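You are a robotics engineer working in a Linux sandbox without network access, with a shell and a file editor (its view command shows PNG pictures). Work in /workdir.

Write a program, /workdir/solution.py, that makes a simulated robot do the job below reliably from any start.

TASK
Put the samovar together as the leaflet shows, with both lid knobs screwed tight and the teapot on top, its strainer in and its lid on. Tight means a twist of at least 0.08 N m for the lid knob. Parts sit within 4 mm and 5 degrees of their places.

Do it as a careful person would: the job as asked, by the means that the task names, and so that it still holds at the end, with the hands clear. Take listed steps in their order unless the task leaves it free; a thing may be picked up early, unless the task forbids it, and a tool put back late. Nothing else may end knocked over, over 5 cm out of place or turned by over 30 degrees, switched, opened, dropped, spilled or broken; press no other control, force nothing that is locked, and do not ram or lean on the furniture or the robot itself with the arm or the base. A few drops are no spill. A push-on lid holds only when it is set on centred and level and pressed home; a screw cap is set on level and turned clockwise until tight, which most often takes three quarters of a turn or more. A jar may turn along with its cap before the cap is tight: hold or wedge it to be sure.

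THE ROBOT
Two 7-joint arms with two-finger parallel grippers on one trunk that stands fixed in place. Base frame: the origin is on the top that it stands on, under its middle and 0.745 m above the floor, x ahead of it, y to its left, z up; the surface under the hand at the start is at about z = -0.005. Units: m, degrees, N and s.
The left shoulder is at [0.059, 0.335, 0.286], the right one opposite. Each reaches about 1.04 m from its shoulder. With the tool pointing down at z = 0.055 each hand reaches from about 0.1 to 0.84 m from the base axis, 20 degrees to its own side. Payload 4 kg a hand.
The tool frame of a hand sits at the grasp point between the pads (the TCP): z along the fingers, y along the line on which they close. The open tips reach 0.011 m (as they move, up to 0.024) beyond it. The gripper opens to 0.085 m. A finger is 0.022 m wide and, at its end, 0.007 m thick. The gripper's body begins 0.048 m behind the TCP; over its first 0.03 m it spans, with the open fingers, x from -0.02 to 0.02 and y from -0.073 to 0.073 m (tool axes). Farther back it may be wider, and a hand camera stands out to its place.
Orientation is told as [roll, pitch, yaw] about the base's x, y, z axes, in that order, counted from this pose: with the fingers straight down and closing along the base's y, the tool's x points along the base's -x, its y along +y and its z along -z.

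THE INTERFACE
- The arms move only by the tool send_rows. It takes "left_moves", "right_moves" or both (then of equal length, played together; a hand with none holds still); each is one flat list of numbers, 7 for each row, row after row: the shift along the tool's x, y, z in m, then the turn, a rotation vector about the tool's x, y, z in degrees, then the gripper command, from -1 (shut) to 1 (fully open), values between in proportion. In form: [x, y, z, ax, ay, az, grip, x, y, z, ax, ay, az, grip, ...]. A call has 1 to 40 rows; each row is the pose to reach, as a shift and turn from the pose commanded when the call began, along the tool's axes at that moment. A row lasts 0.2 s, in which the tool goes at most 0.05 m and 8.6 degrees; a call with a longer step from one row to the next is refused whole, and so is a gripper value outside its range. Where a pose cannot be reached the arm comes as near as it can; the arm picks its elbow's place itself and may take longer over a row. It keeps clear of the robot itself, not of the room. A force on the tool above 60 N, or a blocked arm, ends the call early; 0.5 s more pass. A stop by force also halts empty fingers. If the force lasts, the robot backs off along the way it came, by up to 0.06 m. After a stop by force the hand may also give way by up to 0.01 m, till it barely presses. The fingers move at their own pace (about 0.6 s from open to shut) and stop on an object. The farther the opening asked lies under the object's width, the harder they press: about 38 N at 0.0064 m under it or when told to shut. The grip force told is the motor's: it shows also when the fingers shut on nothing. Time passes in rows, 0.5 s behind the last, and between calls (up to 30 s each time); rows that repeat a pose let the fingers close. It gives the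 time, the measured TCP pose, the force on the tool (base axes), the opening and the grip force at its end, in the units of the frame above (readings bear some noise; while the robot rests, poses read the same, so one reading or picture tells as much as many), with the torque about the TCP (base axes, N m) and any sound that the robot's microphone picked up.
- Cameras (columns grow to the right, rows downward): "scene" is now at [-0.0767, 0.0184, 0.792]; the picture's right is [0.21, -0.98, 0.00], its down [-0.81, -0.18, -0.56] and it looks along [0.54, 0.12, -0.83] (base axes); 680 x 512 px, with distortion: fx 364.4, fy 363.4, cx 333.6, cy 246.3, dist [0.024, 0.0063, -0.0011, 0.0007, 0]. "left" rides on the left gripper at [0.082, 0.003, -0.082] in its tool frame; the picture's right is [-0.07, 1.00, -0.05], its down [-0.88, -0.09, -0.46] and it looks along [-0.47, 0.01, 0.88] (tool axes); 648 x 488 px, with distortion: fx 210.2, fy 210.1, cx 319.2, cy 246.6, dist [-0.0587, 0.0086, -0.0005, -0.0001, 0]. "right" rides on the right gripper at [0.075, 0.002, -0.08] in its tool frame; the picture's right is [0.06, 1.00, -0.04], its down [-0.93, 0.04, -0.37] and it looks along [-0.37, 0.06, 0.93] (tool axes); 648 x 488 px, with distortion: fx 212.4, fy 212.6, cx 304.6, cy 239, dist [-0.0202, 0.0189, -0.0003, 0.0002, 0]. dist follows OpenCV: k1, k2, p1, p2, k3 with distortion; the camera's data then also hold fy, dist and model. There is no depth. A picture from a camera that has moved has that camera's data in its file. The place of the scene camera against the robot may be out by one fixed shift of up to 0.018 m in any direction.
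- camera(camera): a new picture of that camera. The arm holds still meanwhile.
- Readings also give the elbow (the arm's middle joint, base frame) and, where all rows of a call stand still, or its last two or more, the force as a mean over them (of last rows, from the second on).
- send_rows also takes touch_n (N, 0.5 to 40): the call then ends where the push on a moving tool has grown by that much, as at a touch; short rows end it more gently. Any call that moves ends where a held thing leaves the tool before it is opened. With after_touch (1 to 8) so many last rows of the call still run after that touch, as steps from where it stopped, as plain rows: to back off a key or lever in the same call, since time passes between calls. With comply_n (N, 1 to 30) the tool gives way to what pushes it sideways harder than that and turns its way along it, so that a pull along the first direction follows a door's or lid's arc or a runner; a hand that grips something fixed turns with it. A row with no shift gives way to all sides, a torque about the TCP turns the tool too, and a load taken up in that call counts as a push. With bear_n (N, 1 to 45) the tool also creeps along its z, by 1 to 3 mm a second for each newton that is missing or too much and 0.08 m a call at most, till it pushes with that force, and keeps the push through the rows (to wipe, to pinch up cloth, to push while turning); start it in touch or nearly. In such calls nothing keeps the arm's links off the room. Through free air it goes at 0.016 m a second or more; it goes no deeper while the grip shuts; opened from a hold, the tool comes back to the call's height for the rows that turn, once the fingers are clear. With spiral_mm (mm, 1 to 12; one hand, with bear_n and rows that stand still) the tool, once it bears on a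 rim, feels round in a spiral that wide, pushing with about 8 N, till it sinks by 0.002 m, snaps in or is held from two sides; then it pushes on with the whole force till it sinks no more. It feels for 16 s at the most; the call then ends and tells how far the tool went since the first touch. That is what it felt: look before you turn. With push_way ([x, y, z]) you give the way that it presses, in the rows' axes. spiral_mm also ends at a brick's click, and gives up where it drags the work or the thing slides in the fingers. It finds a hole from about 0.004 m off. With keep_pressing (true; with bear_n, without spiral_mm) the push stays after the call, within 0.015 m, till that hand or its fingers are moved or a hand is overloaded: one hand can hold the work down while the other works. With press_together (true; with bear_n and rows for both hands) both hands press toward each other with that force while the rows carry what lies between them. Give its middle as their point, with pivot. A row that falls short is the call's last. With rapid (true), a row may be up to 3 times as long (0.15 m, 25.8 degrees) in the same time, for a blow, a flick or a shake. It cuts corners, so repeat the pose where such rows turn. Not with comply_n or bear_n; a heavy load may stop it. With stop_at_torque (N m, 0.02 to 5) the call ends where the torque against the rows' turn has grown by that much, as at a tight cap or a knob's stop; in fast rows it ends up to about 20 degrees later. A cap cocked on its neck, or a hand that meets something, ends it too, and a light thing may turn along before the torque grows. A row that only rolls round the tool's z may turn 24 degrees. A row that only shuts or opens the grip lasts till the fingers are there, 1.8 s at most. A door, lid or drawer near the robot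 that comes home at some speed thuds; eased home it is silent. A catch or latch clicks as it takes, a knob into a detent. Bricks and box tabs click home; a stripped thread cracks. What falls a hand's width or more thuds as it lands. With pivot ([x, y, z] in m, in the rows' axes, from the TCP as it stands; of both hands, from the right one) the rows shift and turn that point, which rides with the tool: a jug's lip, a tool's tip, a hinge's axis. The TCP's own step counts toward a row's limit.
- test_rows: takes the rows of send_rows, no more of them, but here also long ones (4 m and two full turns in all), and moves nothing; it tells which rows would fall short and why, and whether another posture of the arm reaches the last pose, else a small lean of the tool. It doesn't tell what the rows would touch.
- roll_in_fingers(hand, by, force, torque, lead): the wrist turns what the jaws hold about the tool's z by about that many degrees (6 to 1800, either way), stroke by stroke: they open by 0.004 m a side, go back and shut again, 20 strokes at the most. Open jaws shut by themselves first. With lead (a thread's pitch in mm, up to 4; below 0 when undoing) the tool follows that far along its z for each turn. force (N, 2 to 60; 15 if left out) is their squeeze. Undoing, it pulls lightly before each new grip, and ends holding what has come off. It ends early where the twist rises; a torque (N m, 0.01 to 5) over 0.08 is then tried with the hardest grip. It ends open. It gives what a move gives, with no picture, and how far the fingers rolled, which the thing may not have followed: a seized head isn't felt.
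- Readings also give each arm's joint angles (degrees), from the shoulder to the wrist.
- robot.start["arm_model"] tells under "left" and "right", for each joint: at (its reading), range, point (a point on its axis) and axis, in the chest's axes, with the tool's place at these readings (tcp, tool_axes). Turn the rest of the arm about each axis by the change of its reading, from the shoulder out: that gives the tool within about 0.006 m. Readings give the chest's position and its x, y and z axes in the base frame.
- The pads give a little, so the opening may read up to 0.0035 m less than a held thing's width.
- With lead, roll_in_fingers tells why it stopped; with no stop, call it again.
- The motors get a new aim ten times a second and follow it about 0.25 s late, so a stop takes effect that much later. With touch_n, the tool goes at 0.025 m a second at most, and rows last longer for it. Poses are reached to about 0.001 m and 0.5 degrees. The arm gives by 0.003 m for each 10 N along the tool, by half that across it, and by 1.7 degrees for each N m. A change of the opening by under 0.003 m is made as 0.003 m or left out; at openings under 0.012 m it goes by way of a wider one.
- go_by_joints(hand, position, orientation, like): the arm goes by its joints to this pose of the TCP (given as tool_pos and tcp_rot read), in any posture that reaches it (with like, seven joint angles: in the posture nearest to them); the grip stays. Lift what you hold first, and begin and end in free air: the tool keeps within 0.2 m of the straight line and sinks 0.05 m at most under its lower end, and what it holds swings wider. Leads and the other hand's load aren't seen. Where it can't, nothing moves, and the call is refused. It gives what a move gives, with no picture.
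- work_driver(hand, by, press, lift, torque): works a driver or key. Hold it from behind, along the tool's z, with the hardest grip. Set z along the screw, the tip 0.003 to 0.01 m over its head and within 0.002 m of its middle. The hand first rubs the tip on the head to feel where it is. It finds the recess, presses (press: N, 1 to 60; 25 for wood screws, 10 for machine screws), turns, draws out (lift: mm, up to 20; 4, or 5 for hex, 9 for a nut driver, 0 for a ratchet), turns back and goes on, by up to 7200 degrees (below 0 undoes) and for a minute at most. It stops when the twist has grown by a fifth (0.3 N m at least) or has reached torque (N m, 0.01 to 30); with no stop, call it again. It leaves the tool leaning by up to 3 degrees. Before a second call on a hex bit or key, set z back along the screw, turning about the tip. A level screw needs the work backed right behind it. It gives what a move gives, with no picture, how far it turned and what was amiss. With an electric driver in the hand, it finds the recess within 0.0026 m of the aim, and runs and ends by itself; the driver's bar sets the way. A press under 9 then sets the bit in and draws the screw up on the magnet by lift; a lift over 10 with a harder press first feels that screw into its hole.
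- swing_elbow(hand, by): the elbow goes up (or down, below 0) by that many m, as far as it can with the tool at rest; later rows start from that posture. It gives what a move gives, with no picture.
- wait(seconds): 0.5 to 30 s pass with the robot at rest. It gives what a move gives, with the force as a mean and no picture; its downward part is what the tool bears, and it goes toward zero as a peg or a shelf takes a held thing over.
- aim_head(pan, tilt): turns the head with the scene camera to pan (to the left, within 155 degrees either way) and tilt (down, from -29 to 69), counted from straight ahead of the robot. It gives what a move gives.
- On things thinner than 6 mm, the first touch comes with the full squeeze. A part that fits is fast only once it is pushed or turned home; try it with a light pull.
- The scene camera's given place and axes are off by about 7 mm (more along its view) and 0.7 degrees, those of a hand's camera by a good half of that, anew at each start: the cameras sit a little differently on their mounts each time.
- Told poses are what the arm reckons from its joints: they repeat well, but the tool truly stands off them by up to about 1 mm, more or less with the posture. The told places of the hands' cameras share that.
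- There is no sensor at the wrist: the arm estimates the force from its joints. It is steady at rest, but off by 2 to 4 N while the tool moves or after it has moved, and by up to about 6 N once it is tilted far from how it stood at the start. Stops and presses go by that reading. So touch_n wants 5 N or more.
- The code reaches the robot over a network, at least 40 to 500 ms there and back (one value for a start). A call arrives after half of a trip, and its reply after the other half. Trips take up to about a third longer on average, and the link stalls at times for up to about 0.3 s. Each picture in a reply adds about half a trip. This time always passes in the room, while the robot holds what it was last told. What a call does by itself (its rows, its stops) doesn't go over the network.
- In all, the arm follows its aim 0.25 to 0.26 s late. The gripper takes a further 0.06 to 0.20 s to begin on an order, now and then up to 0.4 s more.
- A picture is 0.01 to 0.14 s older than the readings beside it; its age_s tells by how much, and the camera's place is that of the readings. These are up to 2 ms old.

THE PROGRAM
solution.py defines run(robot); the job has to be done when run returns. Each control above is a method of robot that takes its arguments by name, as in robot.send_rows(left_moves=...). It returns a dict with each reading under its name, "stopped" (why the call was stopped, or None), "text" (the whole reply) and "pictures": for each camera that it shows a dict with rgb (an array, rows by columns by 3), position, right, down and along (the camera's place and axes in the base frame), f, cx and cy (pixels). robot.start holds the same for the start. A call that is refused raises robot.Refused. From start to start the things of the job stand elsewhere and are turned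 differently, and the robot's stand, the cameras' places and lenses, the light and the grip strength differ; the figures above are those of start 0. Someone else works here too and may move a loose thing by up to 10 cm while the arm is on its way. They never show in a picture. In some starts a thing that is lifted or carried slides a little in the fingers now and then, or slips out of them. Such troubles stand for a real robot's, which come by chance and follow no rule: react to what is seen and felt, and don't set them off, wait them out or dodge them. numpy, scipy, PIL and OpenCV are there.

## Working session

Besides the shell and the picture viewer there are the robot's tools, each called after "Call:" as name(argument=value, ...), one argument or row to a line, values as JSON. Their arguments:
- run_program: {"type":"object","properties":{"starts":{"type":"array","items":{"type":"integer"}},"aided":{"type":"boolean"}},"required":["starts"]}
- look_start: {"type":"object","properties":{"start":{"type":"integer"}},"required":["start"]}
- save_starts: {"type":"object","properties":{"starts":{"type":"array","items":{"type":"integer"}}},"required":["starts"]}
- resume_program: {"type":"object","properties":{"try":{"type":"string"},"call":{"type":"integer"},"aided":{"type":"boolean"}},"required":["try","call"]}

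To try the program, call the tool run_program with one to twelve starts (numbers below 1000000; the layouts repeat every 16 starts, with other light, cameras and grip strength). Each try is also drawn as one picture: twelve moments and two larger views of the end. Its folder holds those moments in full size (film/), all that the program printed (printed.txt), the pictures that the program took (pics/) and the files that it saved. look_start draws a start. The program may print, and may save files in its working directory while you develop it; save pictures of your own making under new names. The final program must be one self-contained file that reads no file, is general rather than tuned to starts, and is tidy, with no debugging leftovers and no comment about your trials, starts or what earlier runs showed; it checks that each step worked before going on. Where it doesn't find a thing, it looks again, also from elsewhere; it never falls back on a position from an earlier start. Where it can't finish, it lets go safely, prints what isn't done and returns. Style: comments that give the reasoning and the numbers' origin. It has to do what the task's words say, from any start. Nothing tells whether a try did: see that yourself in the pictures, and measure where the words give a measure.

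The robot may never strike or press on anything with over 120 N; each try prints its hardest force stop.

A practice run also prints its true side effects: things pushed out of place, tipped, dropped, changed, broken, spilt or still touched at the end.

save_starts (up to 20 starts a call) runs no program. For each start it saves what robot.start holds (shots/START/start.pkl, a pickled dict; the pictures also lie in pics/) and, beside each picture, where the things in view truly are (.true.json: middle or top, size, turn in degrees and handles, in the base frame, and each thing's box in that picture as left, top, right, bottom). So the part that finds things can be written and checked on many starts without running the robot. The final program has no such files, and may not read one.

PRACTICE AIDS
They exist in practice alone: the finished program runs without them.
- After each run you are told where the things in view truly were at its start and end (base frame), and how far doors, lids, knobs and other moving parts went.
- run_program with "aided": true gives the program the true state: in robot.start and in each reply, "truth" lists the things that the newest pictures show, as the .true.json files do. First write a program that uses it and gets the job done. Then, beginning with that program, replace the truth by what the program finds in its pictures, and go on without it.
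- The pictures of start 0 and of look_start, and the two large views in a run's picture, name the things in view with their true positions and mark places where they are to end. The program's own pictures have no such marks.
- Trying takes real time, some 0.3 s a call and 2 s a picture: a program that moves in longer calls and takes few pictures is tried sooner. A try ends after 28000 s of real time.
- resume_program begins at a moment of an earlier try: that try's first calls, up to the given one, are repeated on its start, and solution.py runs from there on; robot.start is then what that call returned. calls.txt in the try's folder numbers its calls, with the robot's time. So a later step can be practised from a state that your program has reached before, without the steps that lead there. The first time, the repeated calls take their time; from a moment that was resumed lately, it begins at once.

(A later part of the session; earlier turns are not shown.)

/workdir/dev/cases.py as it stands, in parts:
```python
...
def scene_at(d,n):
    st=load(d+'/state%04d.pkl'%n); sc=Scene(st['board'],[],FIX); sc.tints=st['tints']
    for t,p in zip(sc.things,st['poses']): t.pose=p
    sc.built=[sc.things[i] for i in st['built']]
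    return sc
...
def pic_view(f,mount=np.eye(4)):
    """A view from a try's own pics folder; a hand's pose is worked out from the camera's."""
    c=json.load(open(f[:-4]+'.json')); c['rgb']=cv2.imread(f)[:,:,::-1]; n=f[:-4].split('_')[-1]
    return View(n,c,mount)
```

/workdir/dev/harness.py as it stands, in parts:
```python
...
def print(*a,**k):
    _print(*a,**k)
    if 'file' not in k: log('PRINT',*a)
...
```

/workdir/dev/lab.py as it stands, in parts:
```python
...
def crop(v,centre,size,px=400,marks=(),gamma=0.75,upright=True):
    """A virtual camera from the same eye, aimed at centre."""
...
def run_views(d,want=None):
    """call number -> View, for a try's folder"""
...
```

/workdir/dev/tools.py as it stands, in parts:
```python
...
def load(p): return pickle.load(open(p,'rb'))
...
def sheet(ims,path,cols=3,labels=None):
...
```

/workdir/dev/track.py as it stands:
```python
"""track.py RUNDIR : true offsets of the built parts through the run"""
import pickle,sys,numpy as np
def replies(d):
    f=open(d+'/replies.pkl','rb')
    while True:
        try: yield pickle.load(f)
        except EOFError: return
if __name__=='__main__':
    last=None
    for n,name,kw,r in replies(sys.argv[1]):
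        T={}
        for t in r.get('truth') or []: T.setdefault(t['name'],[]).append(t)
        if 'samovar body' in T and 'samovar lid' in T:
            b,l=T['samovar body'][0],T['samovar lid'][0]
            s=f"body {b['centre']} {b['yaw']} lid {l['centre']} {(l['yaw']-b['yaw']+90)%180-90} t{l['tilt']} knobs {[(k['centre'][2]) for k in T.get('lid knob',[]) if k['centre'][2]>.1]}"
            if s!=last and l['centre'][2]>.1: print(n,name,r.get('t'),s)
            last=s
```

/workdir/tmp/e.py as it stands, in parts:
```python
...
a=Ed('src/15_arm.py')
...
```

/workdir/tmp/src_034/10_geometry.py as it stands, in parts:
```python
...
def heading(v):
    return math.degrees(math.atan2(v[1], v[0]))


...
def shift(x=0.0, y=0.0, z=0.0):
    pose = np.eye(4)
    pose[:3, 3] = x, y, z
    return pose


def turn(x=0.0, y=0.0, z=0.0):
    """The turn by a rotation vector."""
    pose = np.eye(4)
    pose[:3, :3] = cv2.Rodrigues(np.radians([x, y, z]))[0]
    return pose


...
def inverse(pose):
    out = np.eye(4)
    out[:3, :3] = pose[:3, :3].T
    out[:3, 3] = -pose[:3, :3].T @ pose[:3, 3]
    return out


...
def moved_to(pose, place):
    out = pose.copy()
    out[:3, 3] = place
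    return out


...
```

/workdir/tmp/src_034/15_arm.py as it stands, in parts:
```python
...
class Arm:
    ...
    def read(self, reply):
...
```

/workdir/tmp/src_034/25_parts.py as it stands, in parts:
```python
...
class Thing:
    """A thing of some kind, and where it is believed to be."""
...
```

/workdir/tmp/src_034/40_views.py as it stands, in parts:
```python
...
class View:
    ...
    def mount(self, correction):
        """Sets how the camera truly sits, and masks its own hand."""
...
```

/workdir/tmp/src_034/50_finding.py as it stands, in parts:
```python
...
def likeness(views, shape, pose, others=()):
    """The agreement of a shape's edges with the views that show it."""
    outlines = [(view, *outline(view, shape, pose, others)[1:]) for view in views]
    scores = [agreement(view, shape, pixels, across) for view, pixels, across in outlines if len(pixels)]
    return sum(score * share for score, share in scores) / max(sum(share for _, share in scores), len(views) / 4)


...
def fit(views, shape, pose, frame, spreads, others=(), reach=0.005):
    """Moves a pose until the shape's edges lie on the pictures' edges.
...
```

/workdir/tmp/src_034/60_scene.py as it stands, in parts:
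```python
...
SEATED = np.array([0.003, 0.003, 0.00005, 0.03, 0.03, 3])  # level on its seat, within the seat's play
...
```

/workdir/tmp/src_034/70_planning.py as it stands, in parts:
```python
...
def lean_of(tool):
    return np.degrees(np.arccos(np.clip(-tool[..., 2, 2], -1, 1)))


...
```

View /workdir/tmp/a.png

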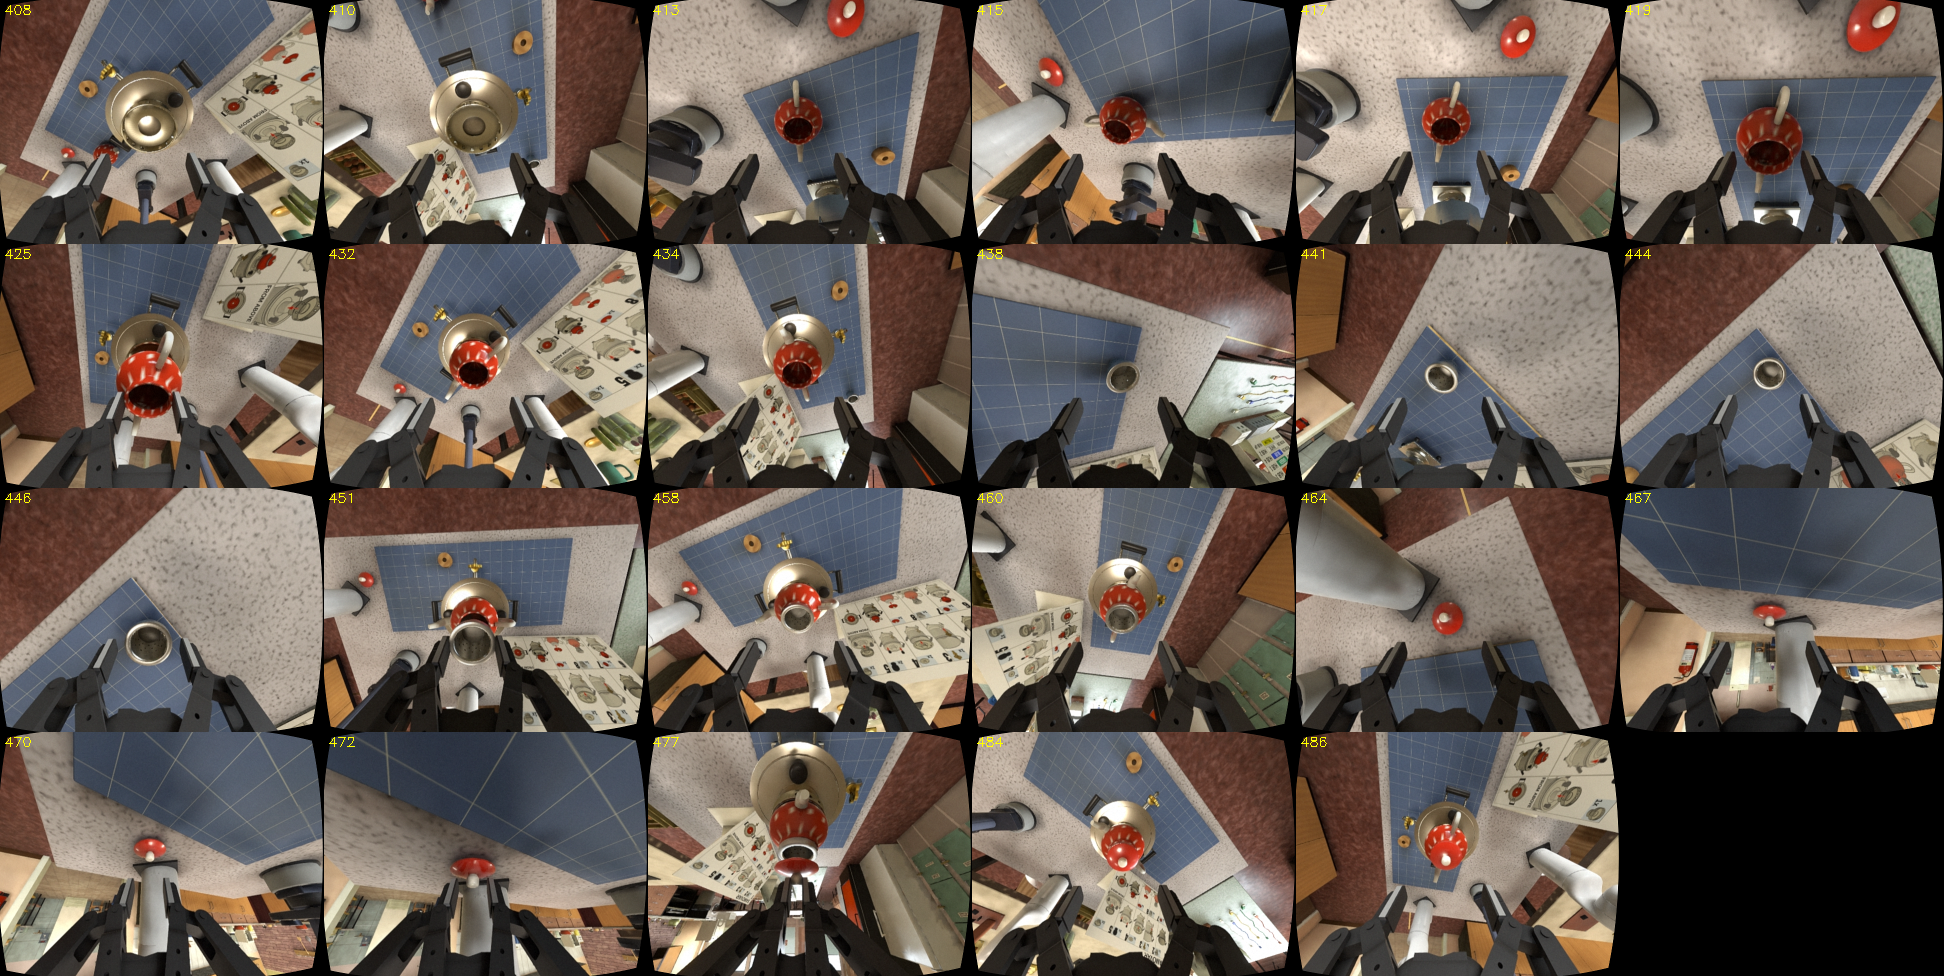

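```bash
cd /workdir && export OMP_NUM_THREADS=1 OPENBLAS_NUM_THREADS=1; cat > tmp/a336.py <<'E'
exec(open('dev/lab.py').read()); exec(open('dev/cases.py').read())
d='runs/035_start336'; fs=sorted(glob.glob(d+'/state*.pkl')); st=load(fs[-1]); M=st['mounts']['right']
sc=scene_at(d,int(fs[-1][-8:-4]))
RV=run_views(d); r=[v for v in RV.values() if v.camera=='right'][-1]; C=inverse(r.told)@r.tool
def pv(n):
    v=pic_view('runs/034_start336/pics/%03d_right.png'%n,M); v.tool=v.told@C; v.opening=0.085; v.mount(M); return v
for t in (sc.body,sc.lid,sc.crown,sc.teapot,sc.strainer): t.pose=shift(-0.002)@t.pose
allp=sorted(int(f.split('/')[-1][:3]) for f in glob.glob('runs/034_start336/pics/*_right.png')); print(allp)
for pair in [(382,384),(408,410),(432,434),(458,460),(484,486)]:
    V=[pv(n) for n in pair]
    for th in (sc.body,sc.teapot):
        if th is sc.teapot and pair[0]<430: continue
        oth=[t for t in (sc.body,sc.lid,sc.crown,sc.tap,*sc.knobs)+((sc.teapot,) if pair[0]>430 else ()) if t is not th]
        res=[]
        for y in (126,129,132,135,138,141):
            P=moved_to(turn(z=y),th.pose[:3,3])
            for reach in (0.008,0.003) if th is sc.body else (0.004,): P=fit(V,th.kind.shape,P,shift(*th.middle),SEATED,oth,reach)
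            res.append('%.1f(%.2f)'%(heading(P[:,0]),likeness(V,th.kind.marks,P,oth+[Thing(th.kind,P)])))
        print(pair,th.kind.name,*res,P[:3,3])
E
python3 tmp/a336.py
```

```text
[0, 28, 32, 36, 41, 44, 50, 52, 56, 61, 64, 68, 70, 76, 84, 87, 89, 91, 94, 96, 102, 109, 112, 116, 119, 124, 126, 133, 136, 138, 143, 147, 151, 154, 157, 163, 172, 176, 179, 182, 189, 197, 199, 201, 205, 208, 211, 213, 222, 264, 266, 269, 273, 276, 278, 286, 294, 297, 300, 302, 310, 317, 319, 321, 325, 328, 331, 333, 341, 382, 384, 388, 391, 394, 396, 401, 408, 410, 413, 415, 417, 419, 425, 432, 434, 438, 441, 444, 446, 451, 458, 460, 464, 467, 470, 472, 477, 484, 486]
(382, 384) body 126.0(0.06) 133.9(0.38) 135.7(0.64) 135.7(0.64) 135.7(0.64) 135.7(0.64) [ 0.4052 -0.0324  0.0038]
(408, 410) body 127.9(0.11) 134.6(0.38) 135.8(0.58) 135.8(0.58) 135.8(0.58) 135.8(0.58) [ 0.4054 -0.0317  0.0038]
(432, 434) body 128.8(0.16) 133.8(0.27) 135.8(0.60) 135.8(0.60) 135.8(0.60) 135.8(0.60) [ 0.4051 -0.0319  0.0038]
(432, 434) teapot 125.3(0.15) 127.8(0.16) 135.8(0.47) 135.8(0.47) 135.8(0.47) 139.5(0.08) [ 0.4049 -0.0316  0.2008]
(458, 460) body 129.3(0.18) 135.6(0.58) 136.0(0.60) 136.0(0.60) 136.0(0.60) 136.0(0.60) [ 0.4052 -0.0319  0.0038]
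(458, 460) teapot 130.6(0.32) 130.6(0.32) 130.7(0.32) 130.7(0.32) 136.9(0.01) 142.9(-0.06) [ 0.4064 -0.032   0.2008]
(484, 486) body 127.4(0.08) 135.6(0.56) 135.6(0.57) 135.6(0.57) 135.6(0.57) 135.6(0.57) [ 0.4051 -0.032   0.0038]
(484, 486) teapot 130.8(0.38) 130.8(0.38) 130.8(0.38) 130.8(0.38) 137.6(0.03) 141.5(0.03) [ 0.4065 -0.0313  0.2008]
```

```bash
cd /workdir && for f in runs/0[23]*/log.txt; do a=$(grep -E "inspect (left|right) teapot ->" $f | tail -1 | grep -o "tea:.*" | cut -c1-14); b=$(grep -E "inspect (left|right) teapot lid" $f | tail -1 | grep -o "tap:.*"); [ -n "$b" ] && echo "${f:5:12} $a | $b"; done | sed 's/\[.*//; s/lid:[0-9.]*\/[-0-9.]* lid:[0-9.]*\/[-0-9.]* cro/cro/; s/\/-\?0.0//g' | tail -100
```

```text
021_start104 tea:2.9/-0.1  | tap:0.5/-0.4 lid:1.4/0.3 cro:0.8 tea:1.6/-0.2 str:0.4 tea:0.5 
021_start107 tea:0.6/0.1  | tap:0.4/0.3 lid:0.8/-1.4 cro:1.8 tea:1.5/-0.5 str:2.5 tea:2.7 
021_start108 tea:2.1/2.5  | tap:1.1 lid:0.5/-0.7 cro:0.6 tea:1.6/2.1 str:0.2 tea:1.0 
022_start208 tea:0.3/-0.3  | tap:0.4/1.5 lid:0.8/0.4 cro:1.9 tea:2.8 str:1.0 tea:1.7 
022_start211 tea:2.8/0.2  | tap:0.7/-0.3 lid:0.7/-1.5 cro:4.1 tea:4.7 str:1.0 tea:0.8 
022_start217 tea:1.4/0.3  | tap:0.9/0.6 lid:1.0/-1.1 cro:0.5 tea:1.3/0.2 str:1.2 tea:1.6 
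022_start218 tea:1.8/-0.2  | tap:0.5/0.1 lid:0.3/-1.3 cro:2.3 tea:1.7/-0.5 str:0.6 tea:0.6 
022_start221 tea:1.0/0.8  | tap:1.2/0.8 lid:0.6/-0.8 cro:2.2 tea:3.1/0.7 str:0.2 tea:1.1 
022_start223 tea:0.4/-0.1  | tap:0.9/0.6 lid:0.8/-1.5 cro:1.1 tea:0.7/-0.5 str:0.7 tea:1.8 
023_start224 tea:0.5/-0.1  | tap:0.2/0.4 lid:0.7/-2.2 cro:0.1 tea:0.1 str:2.4 tea:2.2 
023_start225 tea:2.3/0.5  | tap:0.8/0.5 lid:0.9/-1.1 cro:2.9 tea:5.3/0.7 str:1.5 tea:1.5 
023_start226 tea:1.4/-0.8  | tap:1.0/0.5 lid:1.0/-0.5 cro:4.9 tea:3.7/-0.6 str:0.8 tea:0.6 
023_start228 tea:1.7/0.4  | tap:0.4/1.8 lid:0.6/-1.2 cro:0.9 tea:3.0 str:0.2 tea:0.6 
023_start229 tea:1.1/-0.3  | tap:0.4/-0.5 lid:0.3/-3.1 cro:1.5 tea:0.8/-0.6 str:2.9 tea:2.3 
023_start230 tea:1.4  | tap:0.3/1.1 lid:0.8/-2.4 cro:1.1 tea:0.2/-0.2 str:0.8 tea:0.5 
023_start231 tea:0.7  | tap:1.0/0.1 lid:1.0/-1.2 cro:3.9 tea:4.6/0.2 str:1.1 tea:0.7 
023_start235 tea:0.8/0.3  | tap:0.2/2.9 lid:0.7/-1.3 cro:0.2 tea:0.3/-0.8 str:2.4 tea:2.6 
023_start236 tea:1.3/0.6  | tap:0.6/1.3 lid:0.4/-0.3 cro:0.5 tea:0.5/-0.3 str:1.2 tea:1.6 
023_start238 tea:0.3  | tap:0.3/0.2 lid:1.3/-0.8 cro:0.2 tea:0.4 str:0.8 tea:1.1 
023_start239 tea:1.2/0.1  | tap:1.7/0.5 lid:1.0/-2.3 cro:1.3 tea:0.4/0.1 str:0.9 tea:2.3 
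024_start244 tea:1.9/0.7  | tap:0.5/0.6 lid:0.9/-1.5 cro:1.7 tea:3.2/0.4 str:2.3 tea:0.8 
024_start248 tea:1.2/-0.4  | tap:1.8/1.7 lid:1.0/-0.1 cro:2.5 tea:3.7/0.1 str:0.3 tea:0.9 
024_start249 tea:2.0/0.2  | tap:0.6/-0.3 lid:0.8/-1.6 cro:1.1 tea:1.3/-0.7 str:0.8 tea:2.1 
026_start256 tea:1.7/-0.5  | tap:0.9/2.3 lid:0.5/-0.8 cro:0.6 tea:1.6/-0.4 str:0.8 tea:0.2 
026_start258 tea:0.6/0.5  | tap:1.3/0.8 lid:1.3/-0.1 cro:2.4 tea:3.0/0.4 str:1.4 tea:1.5 
026_start260 tea:1.1/0.1  | tap:0.6/1.1 lid:0.5/-1.1 cro:1.5 tea:1.8/0.1 str:0.7 tea:0.5 
026_start262 tea:0.5/0.6  | tap:1.2 lid:0.8/-1.7 cro:1.1 tea:0.7/0.3 str:1.7 tea:1.4 
026_start263 tea:1.9/-0.3  | tap:0.5/0.2 lid:0.6/0.1 cro:3.8 tea:4.4/-0.4 str:0.9 tea:1.2 
026_start264 tea:2.8/0.6  | tap:0.9/-0.1 lid:1.1/-1.3 cro:3.0 tea:4.2/0.8 str:3.8 tea:2.6 
026_start266 tea:0.4/-0.1  | tap:0.9/0.3 lid:0.5/-1.8 cro:0.4 tea:0.5/-0.8 str:1.1 tea:1.4 
026_start267 tea:0.5  | tap:1.4/0.5 lid:0.6/-2.0 cro:0.6 tea:0.3/-0.6 str:0.9 tea:2.6 
026_start270 tea:0.6/0.1  | tap:0.2/0.2 lid:0.4/0.2 cro:1.4 tea:0.2 str:0.9 tea:2.7 
027_start259 tea:0.8/0.1  | tap:0.3/0.8 lid:0.4/-2.2 cro:0.8 tea:0.9/-0.2 str:2.5 tea:1.2 
027_start272 tea:1.9/-0.2  | tap:0.4/1.2 lid:0.5/-0.5 cro:0.5 tea:2.7/0.1 str:1.3 tea:2.5 
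027_start273 tea:0.9/0.3  | tap:0.2/0.4 lid:0.9/-0.4 cro:1.6 tea:0.9/0.1 str:0.9 tea:1.5 
027_start274 tea:1.3/-0.3  | tap:0.5/0.8 lid:0.8/-0.9 cro:0.8 tea:1.3/-0.1 str:0.5 tea:1.1 
027_start276 tea:1.9/-1.2  | tap:1.0/0.9 lid:0.9/-1.8 cro:1.1 tea:1.4/-1.4 str:1.2 tea:1.2 
027_start277 tea:1.8/0.1  | tap:0.4/0.7 lid:0.7/-2.9 cro:1.3 tea:0.9/-0.3 str:0.8 tea:1.7 
027_start279 tea:1.3  | tap:1.0/0.1 lid:1.2/-0.9 cro:5.0 tea:5.2/0.2 str:1.1 tea:0.5 
027_start280 tea:2.4/-0.3  | tap:0.8/0.4 lid:0.8/-1.4 cro:1.8 tea:2.6/-0.2 str:0.4 tea:1.3 
027_start281 tea:1.2/0.5  | tap:0.3/0.6 lid:0.6/-0.2 cro:1.4 tea:1.5/0.2 str:1.5 tea:1.2 
027_start283 tea:1.8/0.6  | tap:0.2/-0.1 lid:1.2/-1.1 cro:0.4 tea:1.5 str:1.3 tea:1.7 
027_start285 tea:1.6/0.4  | tap:0.1 lid:0.8/-1.4 cro:2.7 tea:0.9/-0.3 str:1.9 tea:1.0 
029_start287 tea:0.4/-0.3  | tap:0.5/0.2 lid:0.6/-1.6 cro:1.1 tea:0.2/-0.6 str:0.7 tea:2.3 
031_start302 tea:2.0  | tap:0.4/0.5 lid:0.6/-1.7 cro:0.5 tea:2.2 str:1.2 tea:0.4 
031_start303 tea:0.2/-0.4  | tap:0.4/1.0 lid:1.6/-1.1 cro:1.2 tea:0.3/-0.3 str:1.5 tea:1.0 
031_start304 tea:1.2/-0.5  | tap:0.5/1.0 lid:1.1/-0.2 cro:0.7 tea:1.3/-0.4 str:1.4 tea:1.6 
031_start307 tea:1.6/-0.6  | tap:0.6/-0.1 lid:0.6/-0.7 cro:3.5 tea:4.0/-0.8 str:1.5 tea:0.9 
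031_start308 tea:0.4/-0.2  | tap:0.8/0.6 lid:0.6/-1.4 cro:1.2 tea:0.6/-0.8 str:1.4 tea:0.8 
031_start312 tea:2.0/-0.1  | tap:1.7/0.7 lid:1.1/0.2 cro:4.2 tea:2.2/0.4 str:0.8 tea:0.5 
033_start312 tea:1.9  | tap:1.4/2.2 lid:1.0/-0.3 cro:1.3 tea:1.1/0.3 str:1.0 tea:1.7 
033_start321 tea:0.7/-0.2  | tap:1.3/3.7 lid:0.4/0.6 cro:0.6 tea:1.4/0.6 str:0.4 tea:0.7 
033_start325 tea:0.3  | tap:0.3/0.3 lid:0.6/-1.1 cro:3.5 tea:2.7/-0.4 str:0.9 tea:0.6 
033_start326 tea:1.7/0.2  | tap:0.1/0.7 lid:0.4/-0.3 cro:1.6 tea:1.2/-0.1 str:1.3 tea:1.6 
033_start327 tea:1.7/0.1  | tap:0.9/0.1 lid:1.0/-0.2 cro:3.4 tea:4.0 str:1.0 tea:1.1 
033_start329 tea:0.3/-0.2  | tap:1.6 lid:1.3/1.1 cro:0.5 tea:0.3/-0.3 str:1.1 tea:1.9 
033_start330 tea:1.5/-0.9  | tap:0.5/0.3 lid:0.8/-0.4 cro:0.9 tea:1.3/-1.2 str:1.1 tea:1.0 
033_start331 tea:0.2/0.3  | tap:0.4/0.1 lid:0.6/-0.4 cro:1.0 tea:0.5/-0.5 str:0.9 tea:1.2 
035_start336 tea:0.6/0.5  | tap:0.6 lid:0.5/-2.0 cro:0.7 tea:0.9/0.3 str:2.1 tea:1.3 
```

```bash
cd /workdir && export OMP_NUM_THREADS=1 OPENBLAS_NUM_THREADS=1; cat >> tmp/a336.py <<'E'
ims=[];lab=[]
for n in (432,434,451,458,460,484):
    v=pv(n); ims.append(crop(v,np.array([0.405,-0.032,0.27]),0.2,480)); lab.append(str(n)); print(n,v.tool[:3,3],heading(v.tool[:,0]),lean_of(v.tool))
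sheet(ims,'tmp/a.png',3,lab)
E
sed -i 's/^for pair in .*/for pair in []:/' tmp/a336.py; python3 tmp/a336.py; cat src/70_planning.py
```

```text
[0, 28, 32, 36, 41, 44, 50, 52, 56, 61, 64, 68, 70, 76, 84, 87, 89, 91, 94, 96, 102, 109, 112, 116, 119, 124, 126, 133, 136, 138, 143, 147, 151, 154, 157, 163, 172, 176, 179, 182, 189, 197, 199, 201, 205, 208, 211, 213, 222, 264, 266, 269, 273, 276, 278, 286, 294, 297, 300, 302, 310, 317, 319, 321, 325, 328, 331, 333, 341, 382, 384, 388, 391, 394, 396, 401, 408, 410, 413, 415, 417, 419, 425, 432, 434, 438, 441, 444, 446, 451, 458, 460, 464, 467, 470, 472, 477, 484, 486]
432 [ 0.4047 -0.0314  0.3424] -0.19313339304063246 0.0
434 [ 0.4057 -0.0317  0.3424] 119.76332017466545 0.0
451 [ 0.4016 -0.0346  0.3392] 45.7451688888814 14.906300701391665
458 [ 0.4051 -0.032   0.3512] 29.973228985908616 0.829797468960676
460 [ 0.4047 -0.0321  0.3514] 150.0510871645984 0.7218643715968336
484 [ 0.4059 -0.0327  0.3728] 89.83985349478418 0.3795981856524809
# --------------------------------------------------------------------------------------
# Planning: which arm, which grasp, and from where to look
# --------------------------------------------------------------------------------------

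BACK = 0.06  # a grasp begins and ends this far back along the fingers
GAPE, LOOSE = 0.02, 0.012  # the fingers open this much wider than a thing to take it, and to let it go
LIFT = 0.045  # a thing is first lifted this far, which takes it out of any seat
STEEP = 62  # leaning further from the vertical, the hand would meet the table

Plan = collections.namedtuple("Plan", "worth arm grasp goal")
Push = collections.namedtuple("Push", "arm first last")


def lean_of(tool):
    return np.degrees(np.arccos(np.clip(-tool[..., 2, 2], -1, 1)))


def leans(angles, count):
    """No lean, and leans by each of the angles toward `count` sides."""
    return [shift()] + [turn(*way) for angle in angles for way in circle(angle, 0, count)]


def comfort(arm, tools):
    """Up to 20 points for each pose that the arm works at easily, with the fingers down and the pads level."""
    points = np.full(len(tools), -math.inf)
    apt = (lean_of(tools) < STEEP) & (np.abs(tools[:, 2, 1]) < 0.4)
    tools = tools[apt]
    ease = np.min([arm.ease(poses) for poses in (tools, tools @ shift(z=-BACK), shift(z=LIFT) @ tools)], 0)
    # With its last joint far round, the arm swings its elbow out.
    points[apt] = (np.where(ease > 1, np.minimum(ease, 20), -math.inf) - 0.4 * lean_of(tools)
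                   - 30 * np.abs(tools[:, 2, 1]) - (arm.posture(tools)[:, 6] / 40) ** 2)
    return points


def room(arm, tool, width, wider, around, touched):
    """Up to 40 points for room round the hand. It may come closer to `touched`: the thing and the floor."""
    points = hand_points(round(width + wider, 3))
    # The tips advance as they shut; for the last 2 mm of that they may graze the floor.
    shutting = shift(z=max(tip_reach(width) - tip_reach(width + wider) - 0.002, 0))
    gap, near = 1, touched.gap(carry(tool @ shutting, points))
    for up, back in ((0, 0), (0, 0.02), (0, BACK), (0.05, BACK), (0.1, BACK)):  # the way out
        gap = min(gap, arm.gap(shift(z=up) @ tool @ shift(z=-back), points, around))
        if gap < 0.0015 or near < 0.001:
            return -math.inf
    return 30 * math.sqrt(min(gap / 0.02, 1)) + 10 * min(near / 0.004, 1)


def best_plan(scene, arms, thing, start, goals, grasps):
    """The best way to take a thing from a pose to one of the goals without letting go; or None.

    `arms` and `goals` pair each choice with points of its own.
    """
    kind, around = thing.kind, {arm: Solids(scene.obstacles(thing) + arm.neighbour) for arm, _ in arms}
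    rooms = {}  # many grasps of a round thing put the tool in the same pose

    def room_at(arm, pose, grasp, wider):
        tool = pose @ grasp.pose
        key = arm, grasp.width + wider, (tool.round(4) + 0).tobytes()
        if key not in rooms:
            touched = Solids(scene.floor() + placed(pose, kind.solids))
            rooms[key] = room(arm, tool, grasp.width, wider, around[arm], touched)
        return rooms[key]

    yaws = range(0, 360, kind.period or 15)
    ends = np.reshape([goal @ turn(z=yaw) for goal, _ in goals for yaw in yaws], (-1, 4, 4))
    bonuses = np.repeat([bonus for _, bonus in goals], len(yaws))
    tools, options = start @ np.reshape([grasp.pose for grasp in grasps], (-1, 4, 4)), []
    for arm, favour in arms:
        for grasp, tool, worth in zip(grasps, tools, comfort(arm, tools)):
            if worth > -math.inf:
                worth -= 40 * sum(tried is arm and distance(tool, earlier) < 0.025 and angle_apart(tool, earlier) < 35
                                  for tried, earlier in thing.tries)
                options.append((arm, grasp, worth + favour - grasp.cost + bonuses + comfort(arm, ends @ grasp.pose)))
    # Room is slow to reckon, so it is left out for all that could not win with its full 40 points at each end.
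    best = Plan(-math.inf, None, None, None)
    for arm, grasp, worths in sorted(options, key=lambda option: -option[2].max(initial=-math.inf)):
        if (worths + 80 > best.worth).any():
            worths += room_at(arm, start, grasp, GAPE)
            for k in itertools.takewhile(lambda k: worths[k] + 40 > best.worth, np.argsort(-worths)):
                worth = worths[k] + room_at(arm, ends[k], grasp, LOOSE)
                if worth > best.worth:
                    best = Plan(worth, arm, grasp, ends[k])
    return best if best.arm else None


def free_slides(scene, thing):
    """The shifts by which a thing can slide over the floor: short ones first, and among them those to the open."""
    points = carry(thing.pose, thing.kind.skin)
    things, floor = Solids(scene.obstacles(thing)), Solids(scene.floor())

    def is_free(slide):
        return all(solids.gap(points + share * slide) > min(solids.gap(points), 0) - 0.002
                   for solids in (things, floor) for share in np.linspace(0, 1, 9))

    def price(slide):
        outside = np.abs(carry(inverse(scene.board), thing.middle + slide)[:2]) - BOARD_HALF  # near the table's edge
        return np.linalg.norm(slide) + max(*outside, 0) - things.gap(points + slide + 0.05 * UP)

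    return sorted(filter(is_free, np.vstack([circle(far) for far in (0.03, 0.06, 0.09)])), key=price)


def push_for(scene, arms, thing, slide):
    """A way to make a thing slide by pushing it with the shut fingers; or None."""
    way, floor = unit(slide), Solids(scene.floor())
    touched = Solids(scene.floor() + placed(thing.pose, thing.kind.solids))
    rear = thing.middle + way * ((carry(thing.pose, thing.kind.skin) - thing.middle) @ way).min()
    # The tips' lower corners pass 3 mm above the floor.
    attitudes = np.array([shift(z=0.003 + 0.011 * math.sin(math.radians(tilt_of(lean)))) @ lean @ turn(z=yaw)
                          @ FINGERS_DOWN @ shift(z=-tip_reach(0))
                          for lean in leans((20, 40, 60), 12) for yaw in range(0, 360, 30)])
    for arm, behind in itertools.product(arms, (0.014, 0.026)):
        around = Solids(scene.obstacles(thing) + arm.neighbour)
        path = np.linspace(rear - behind * way, rear - 0.008 * way + slide, 5)  # the tips are 8 mm thick
        path[:, 2] = scene.grounded(path)[:, 2].max()
        tools = np.array([shift(*place) @ attitudes for place in path])
        worths = comfort(arm, tools[0]) + comfort(arm, tools[-1])
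        for k in np.argsort(-worths)[:np.isfinite(worths).sum()]:
            if all(room(arm, tool, 0, 0, around, floor if step else touched) > 0
                   for step, tool in enumerate(tools[:, k])):
                return Push(arm, tools[0, k], tools[-1, k])
    return None


def safety(scene, places):
    """Points taken off for setting a thing down on the half of the board that is next to the table's edge."""
    return 150 * np.minimum(scene.inland(places) - 0.185, 0)


def free_places(scene, arms, thing):
    """Places on the board to set a thing down: a roomy one and a safe one for each arm, and for both."""
    spots = scene.spots(scene.board[:3, 3], BOARD_HALF - thing.kind.radius - 0.02, 0.03)
    spots = spots[spots[:, 2] < scene.board[2, 3] + 0.001]
    solids = Solids(scene.obstacles(thing))
    gaps = np.min([solids.gaps(spots + z * UP).min(0) for z in (0.01, 0.13)], 0)
    eases = np.array([[min(arm.ease(shift(*spot + 0.06 * UP) @ turn(z=heading(arm.shoulder - spot)) @ FINGERS_DOWN), 25)
                       for spot in spots] for arm in arms])
    worth = 250 * np.minimum(gaps, 0.13) - 15 * np.linalg.norm(spots - thing.middle, axis=1)
    worth[gaps < thing.kind.radius + 0.015] = -math.inf
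    places = []
    for care, ease in itertools.product((0, safety(scene, spots)), (eases.min(0), *eases)):
        best = np.argmax(worth + care + ease)
        if worth[best] > -math.inf:
            places.append(shift(*spots[best]))
            worth[np.linalg.norm(spots - spots[best], axis=1) < 0.065] = -math.inf
    return places


def way_inward(scene, arm, goal, solids):
    """The shift that best takes a lifted thing to open ground before it rises toward a goal.

    Were it to slip out, it could be lost over the table's edge, or out of reach within 0.1 m of the body's axis.
    It would roll on by about half its height, to any side, so that chance dies away with the distance, counted
    in thirds of the height. A small share on top stands for the way's length.
    """
    def roomy(way):
        tool = shift(*way) @ arm.aim
        return arm.ease(tool) > 3 and arm.gap(tool, points, solids) > 0.015

    def risk(way):
        via, end = foot + way, (goal @ arm.hold)[:3, 3]
        corners = np.array([foot, via, via, end])
        corners[2:, 2] = max(via[2], end[2], 0.12)
        places = np.linspace(corners[:-1], corners[1:], 17)[1::2]
        outside = np.maximum(np.linalg.norm((places - scene.body.middle)[..., :2], axis=-1) - 0.1, 0)
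        over, under = np.exp(-3 * np.array([scene.inland(places), outside]) / np.maximum(places[..., 2], LIFT))
        return (over + under / 4 + 0.01).mean(0) @ np.linalg.norm(np.diff(corners, axis=0), axis=1)

    points, foot, ways = arm.points(), (arm.aim @ arm.hold)[:3, 3], [np.zeros(3)]
    for bearing, slope in itertools.product(range(-75, 76, 25), (0, 0.3, 0.7)):
        step = 0.025 * ((scene.board @ turn(z=bearing))[:3, 1] + slope * UP)
        ways += itertools.takewhile(roomy, np.outer(range(1, 10), step))
    return next(way for way in sorted(ways, key=risk)
                if not way.any() or all(roomy(way + up * UP) for up in (0.05, 0.1, 0.15, 0.2)))


def vantages(scene, arm, target, back, count, others):
    """Tool poses from which the hand's camera sees a point from different sides, `back` or more away."""
    solids, options = Solids(scene.obstacles() + scene.floor() + arm.neighbour), []
    for further, lean, yaw in itertools.product((0, 0.05, 0.13), leans((18, 38), 6), range(0, 360, 30)):
        tool = shift(*target) @ lean @ turn(z=yaw) @ FINGERS_DOWN @ shift(z=-back - further)
        if arm.ease(tool) > 3:
            eye = carry(tool, EYE)
            hidden = any(other.hides(target[None], eye) for other in others)
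            options.append((tool, eye, arm.posture(tool), 0.7 * lean_of(tool) + 250 * further + 200 * hidden))

    def usable(option):
        return all(arm.gap(shift(z=up) @ option[0], hand_points(OPEN), solids) > 0.012 for up in (0, 0.08, 0.2))

    def price(option):
        _, eye, posture, cost = option
        apart = min([50] + [angle_between(eye - target, earlier[1] - target) for earlier in chosen])
        last = chosen[-1][2] if chosen else arm.posture(arm.aim)
        return cost - apart + 0.04 * np.abs(posture - last).max() + (posture[6] / 65) ** 4

    chosen = []
    for _ in range(count):
        chosen += itertools.islice(filter(usable, sorted(options, key=price)), 1)
    return [option[0] for option in chosen]
```

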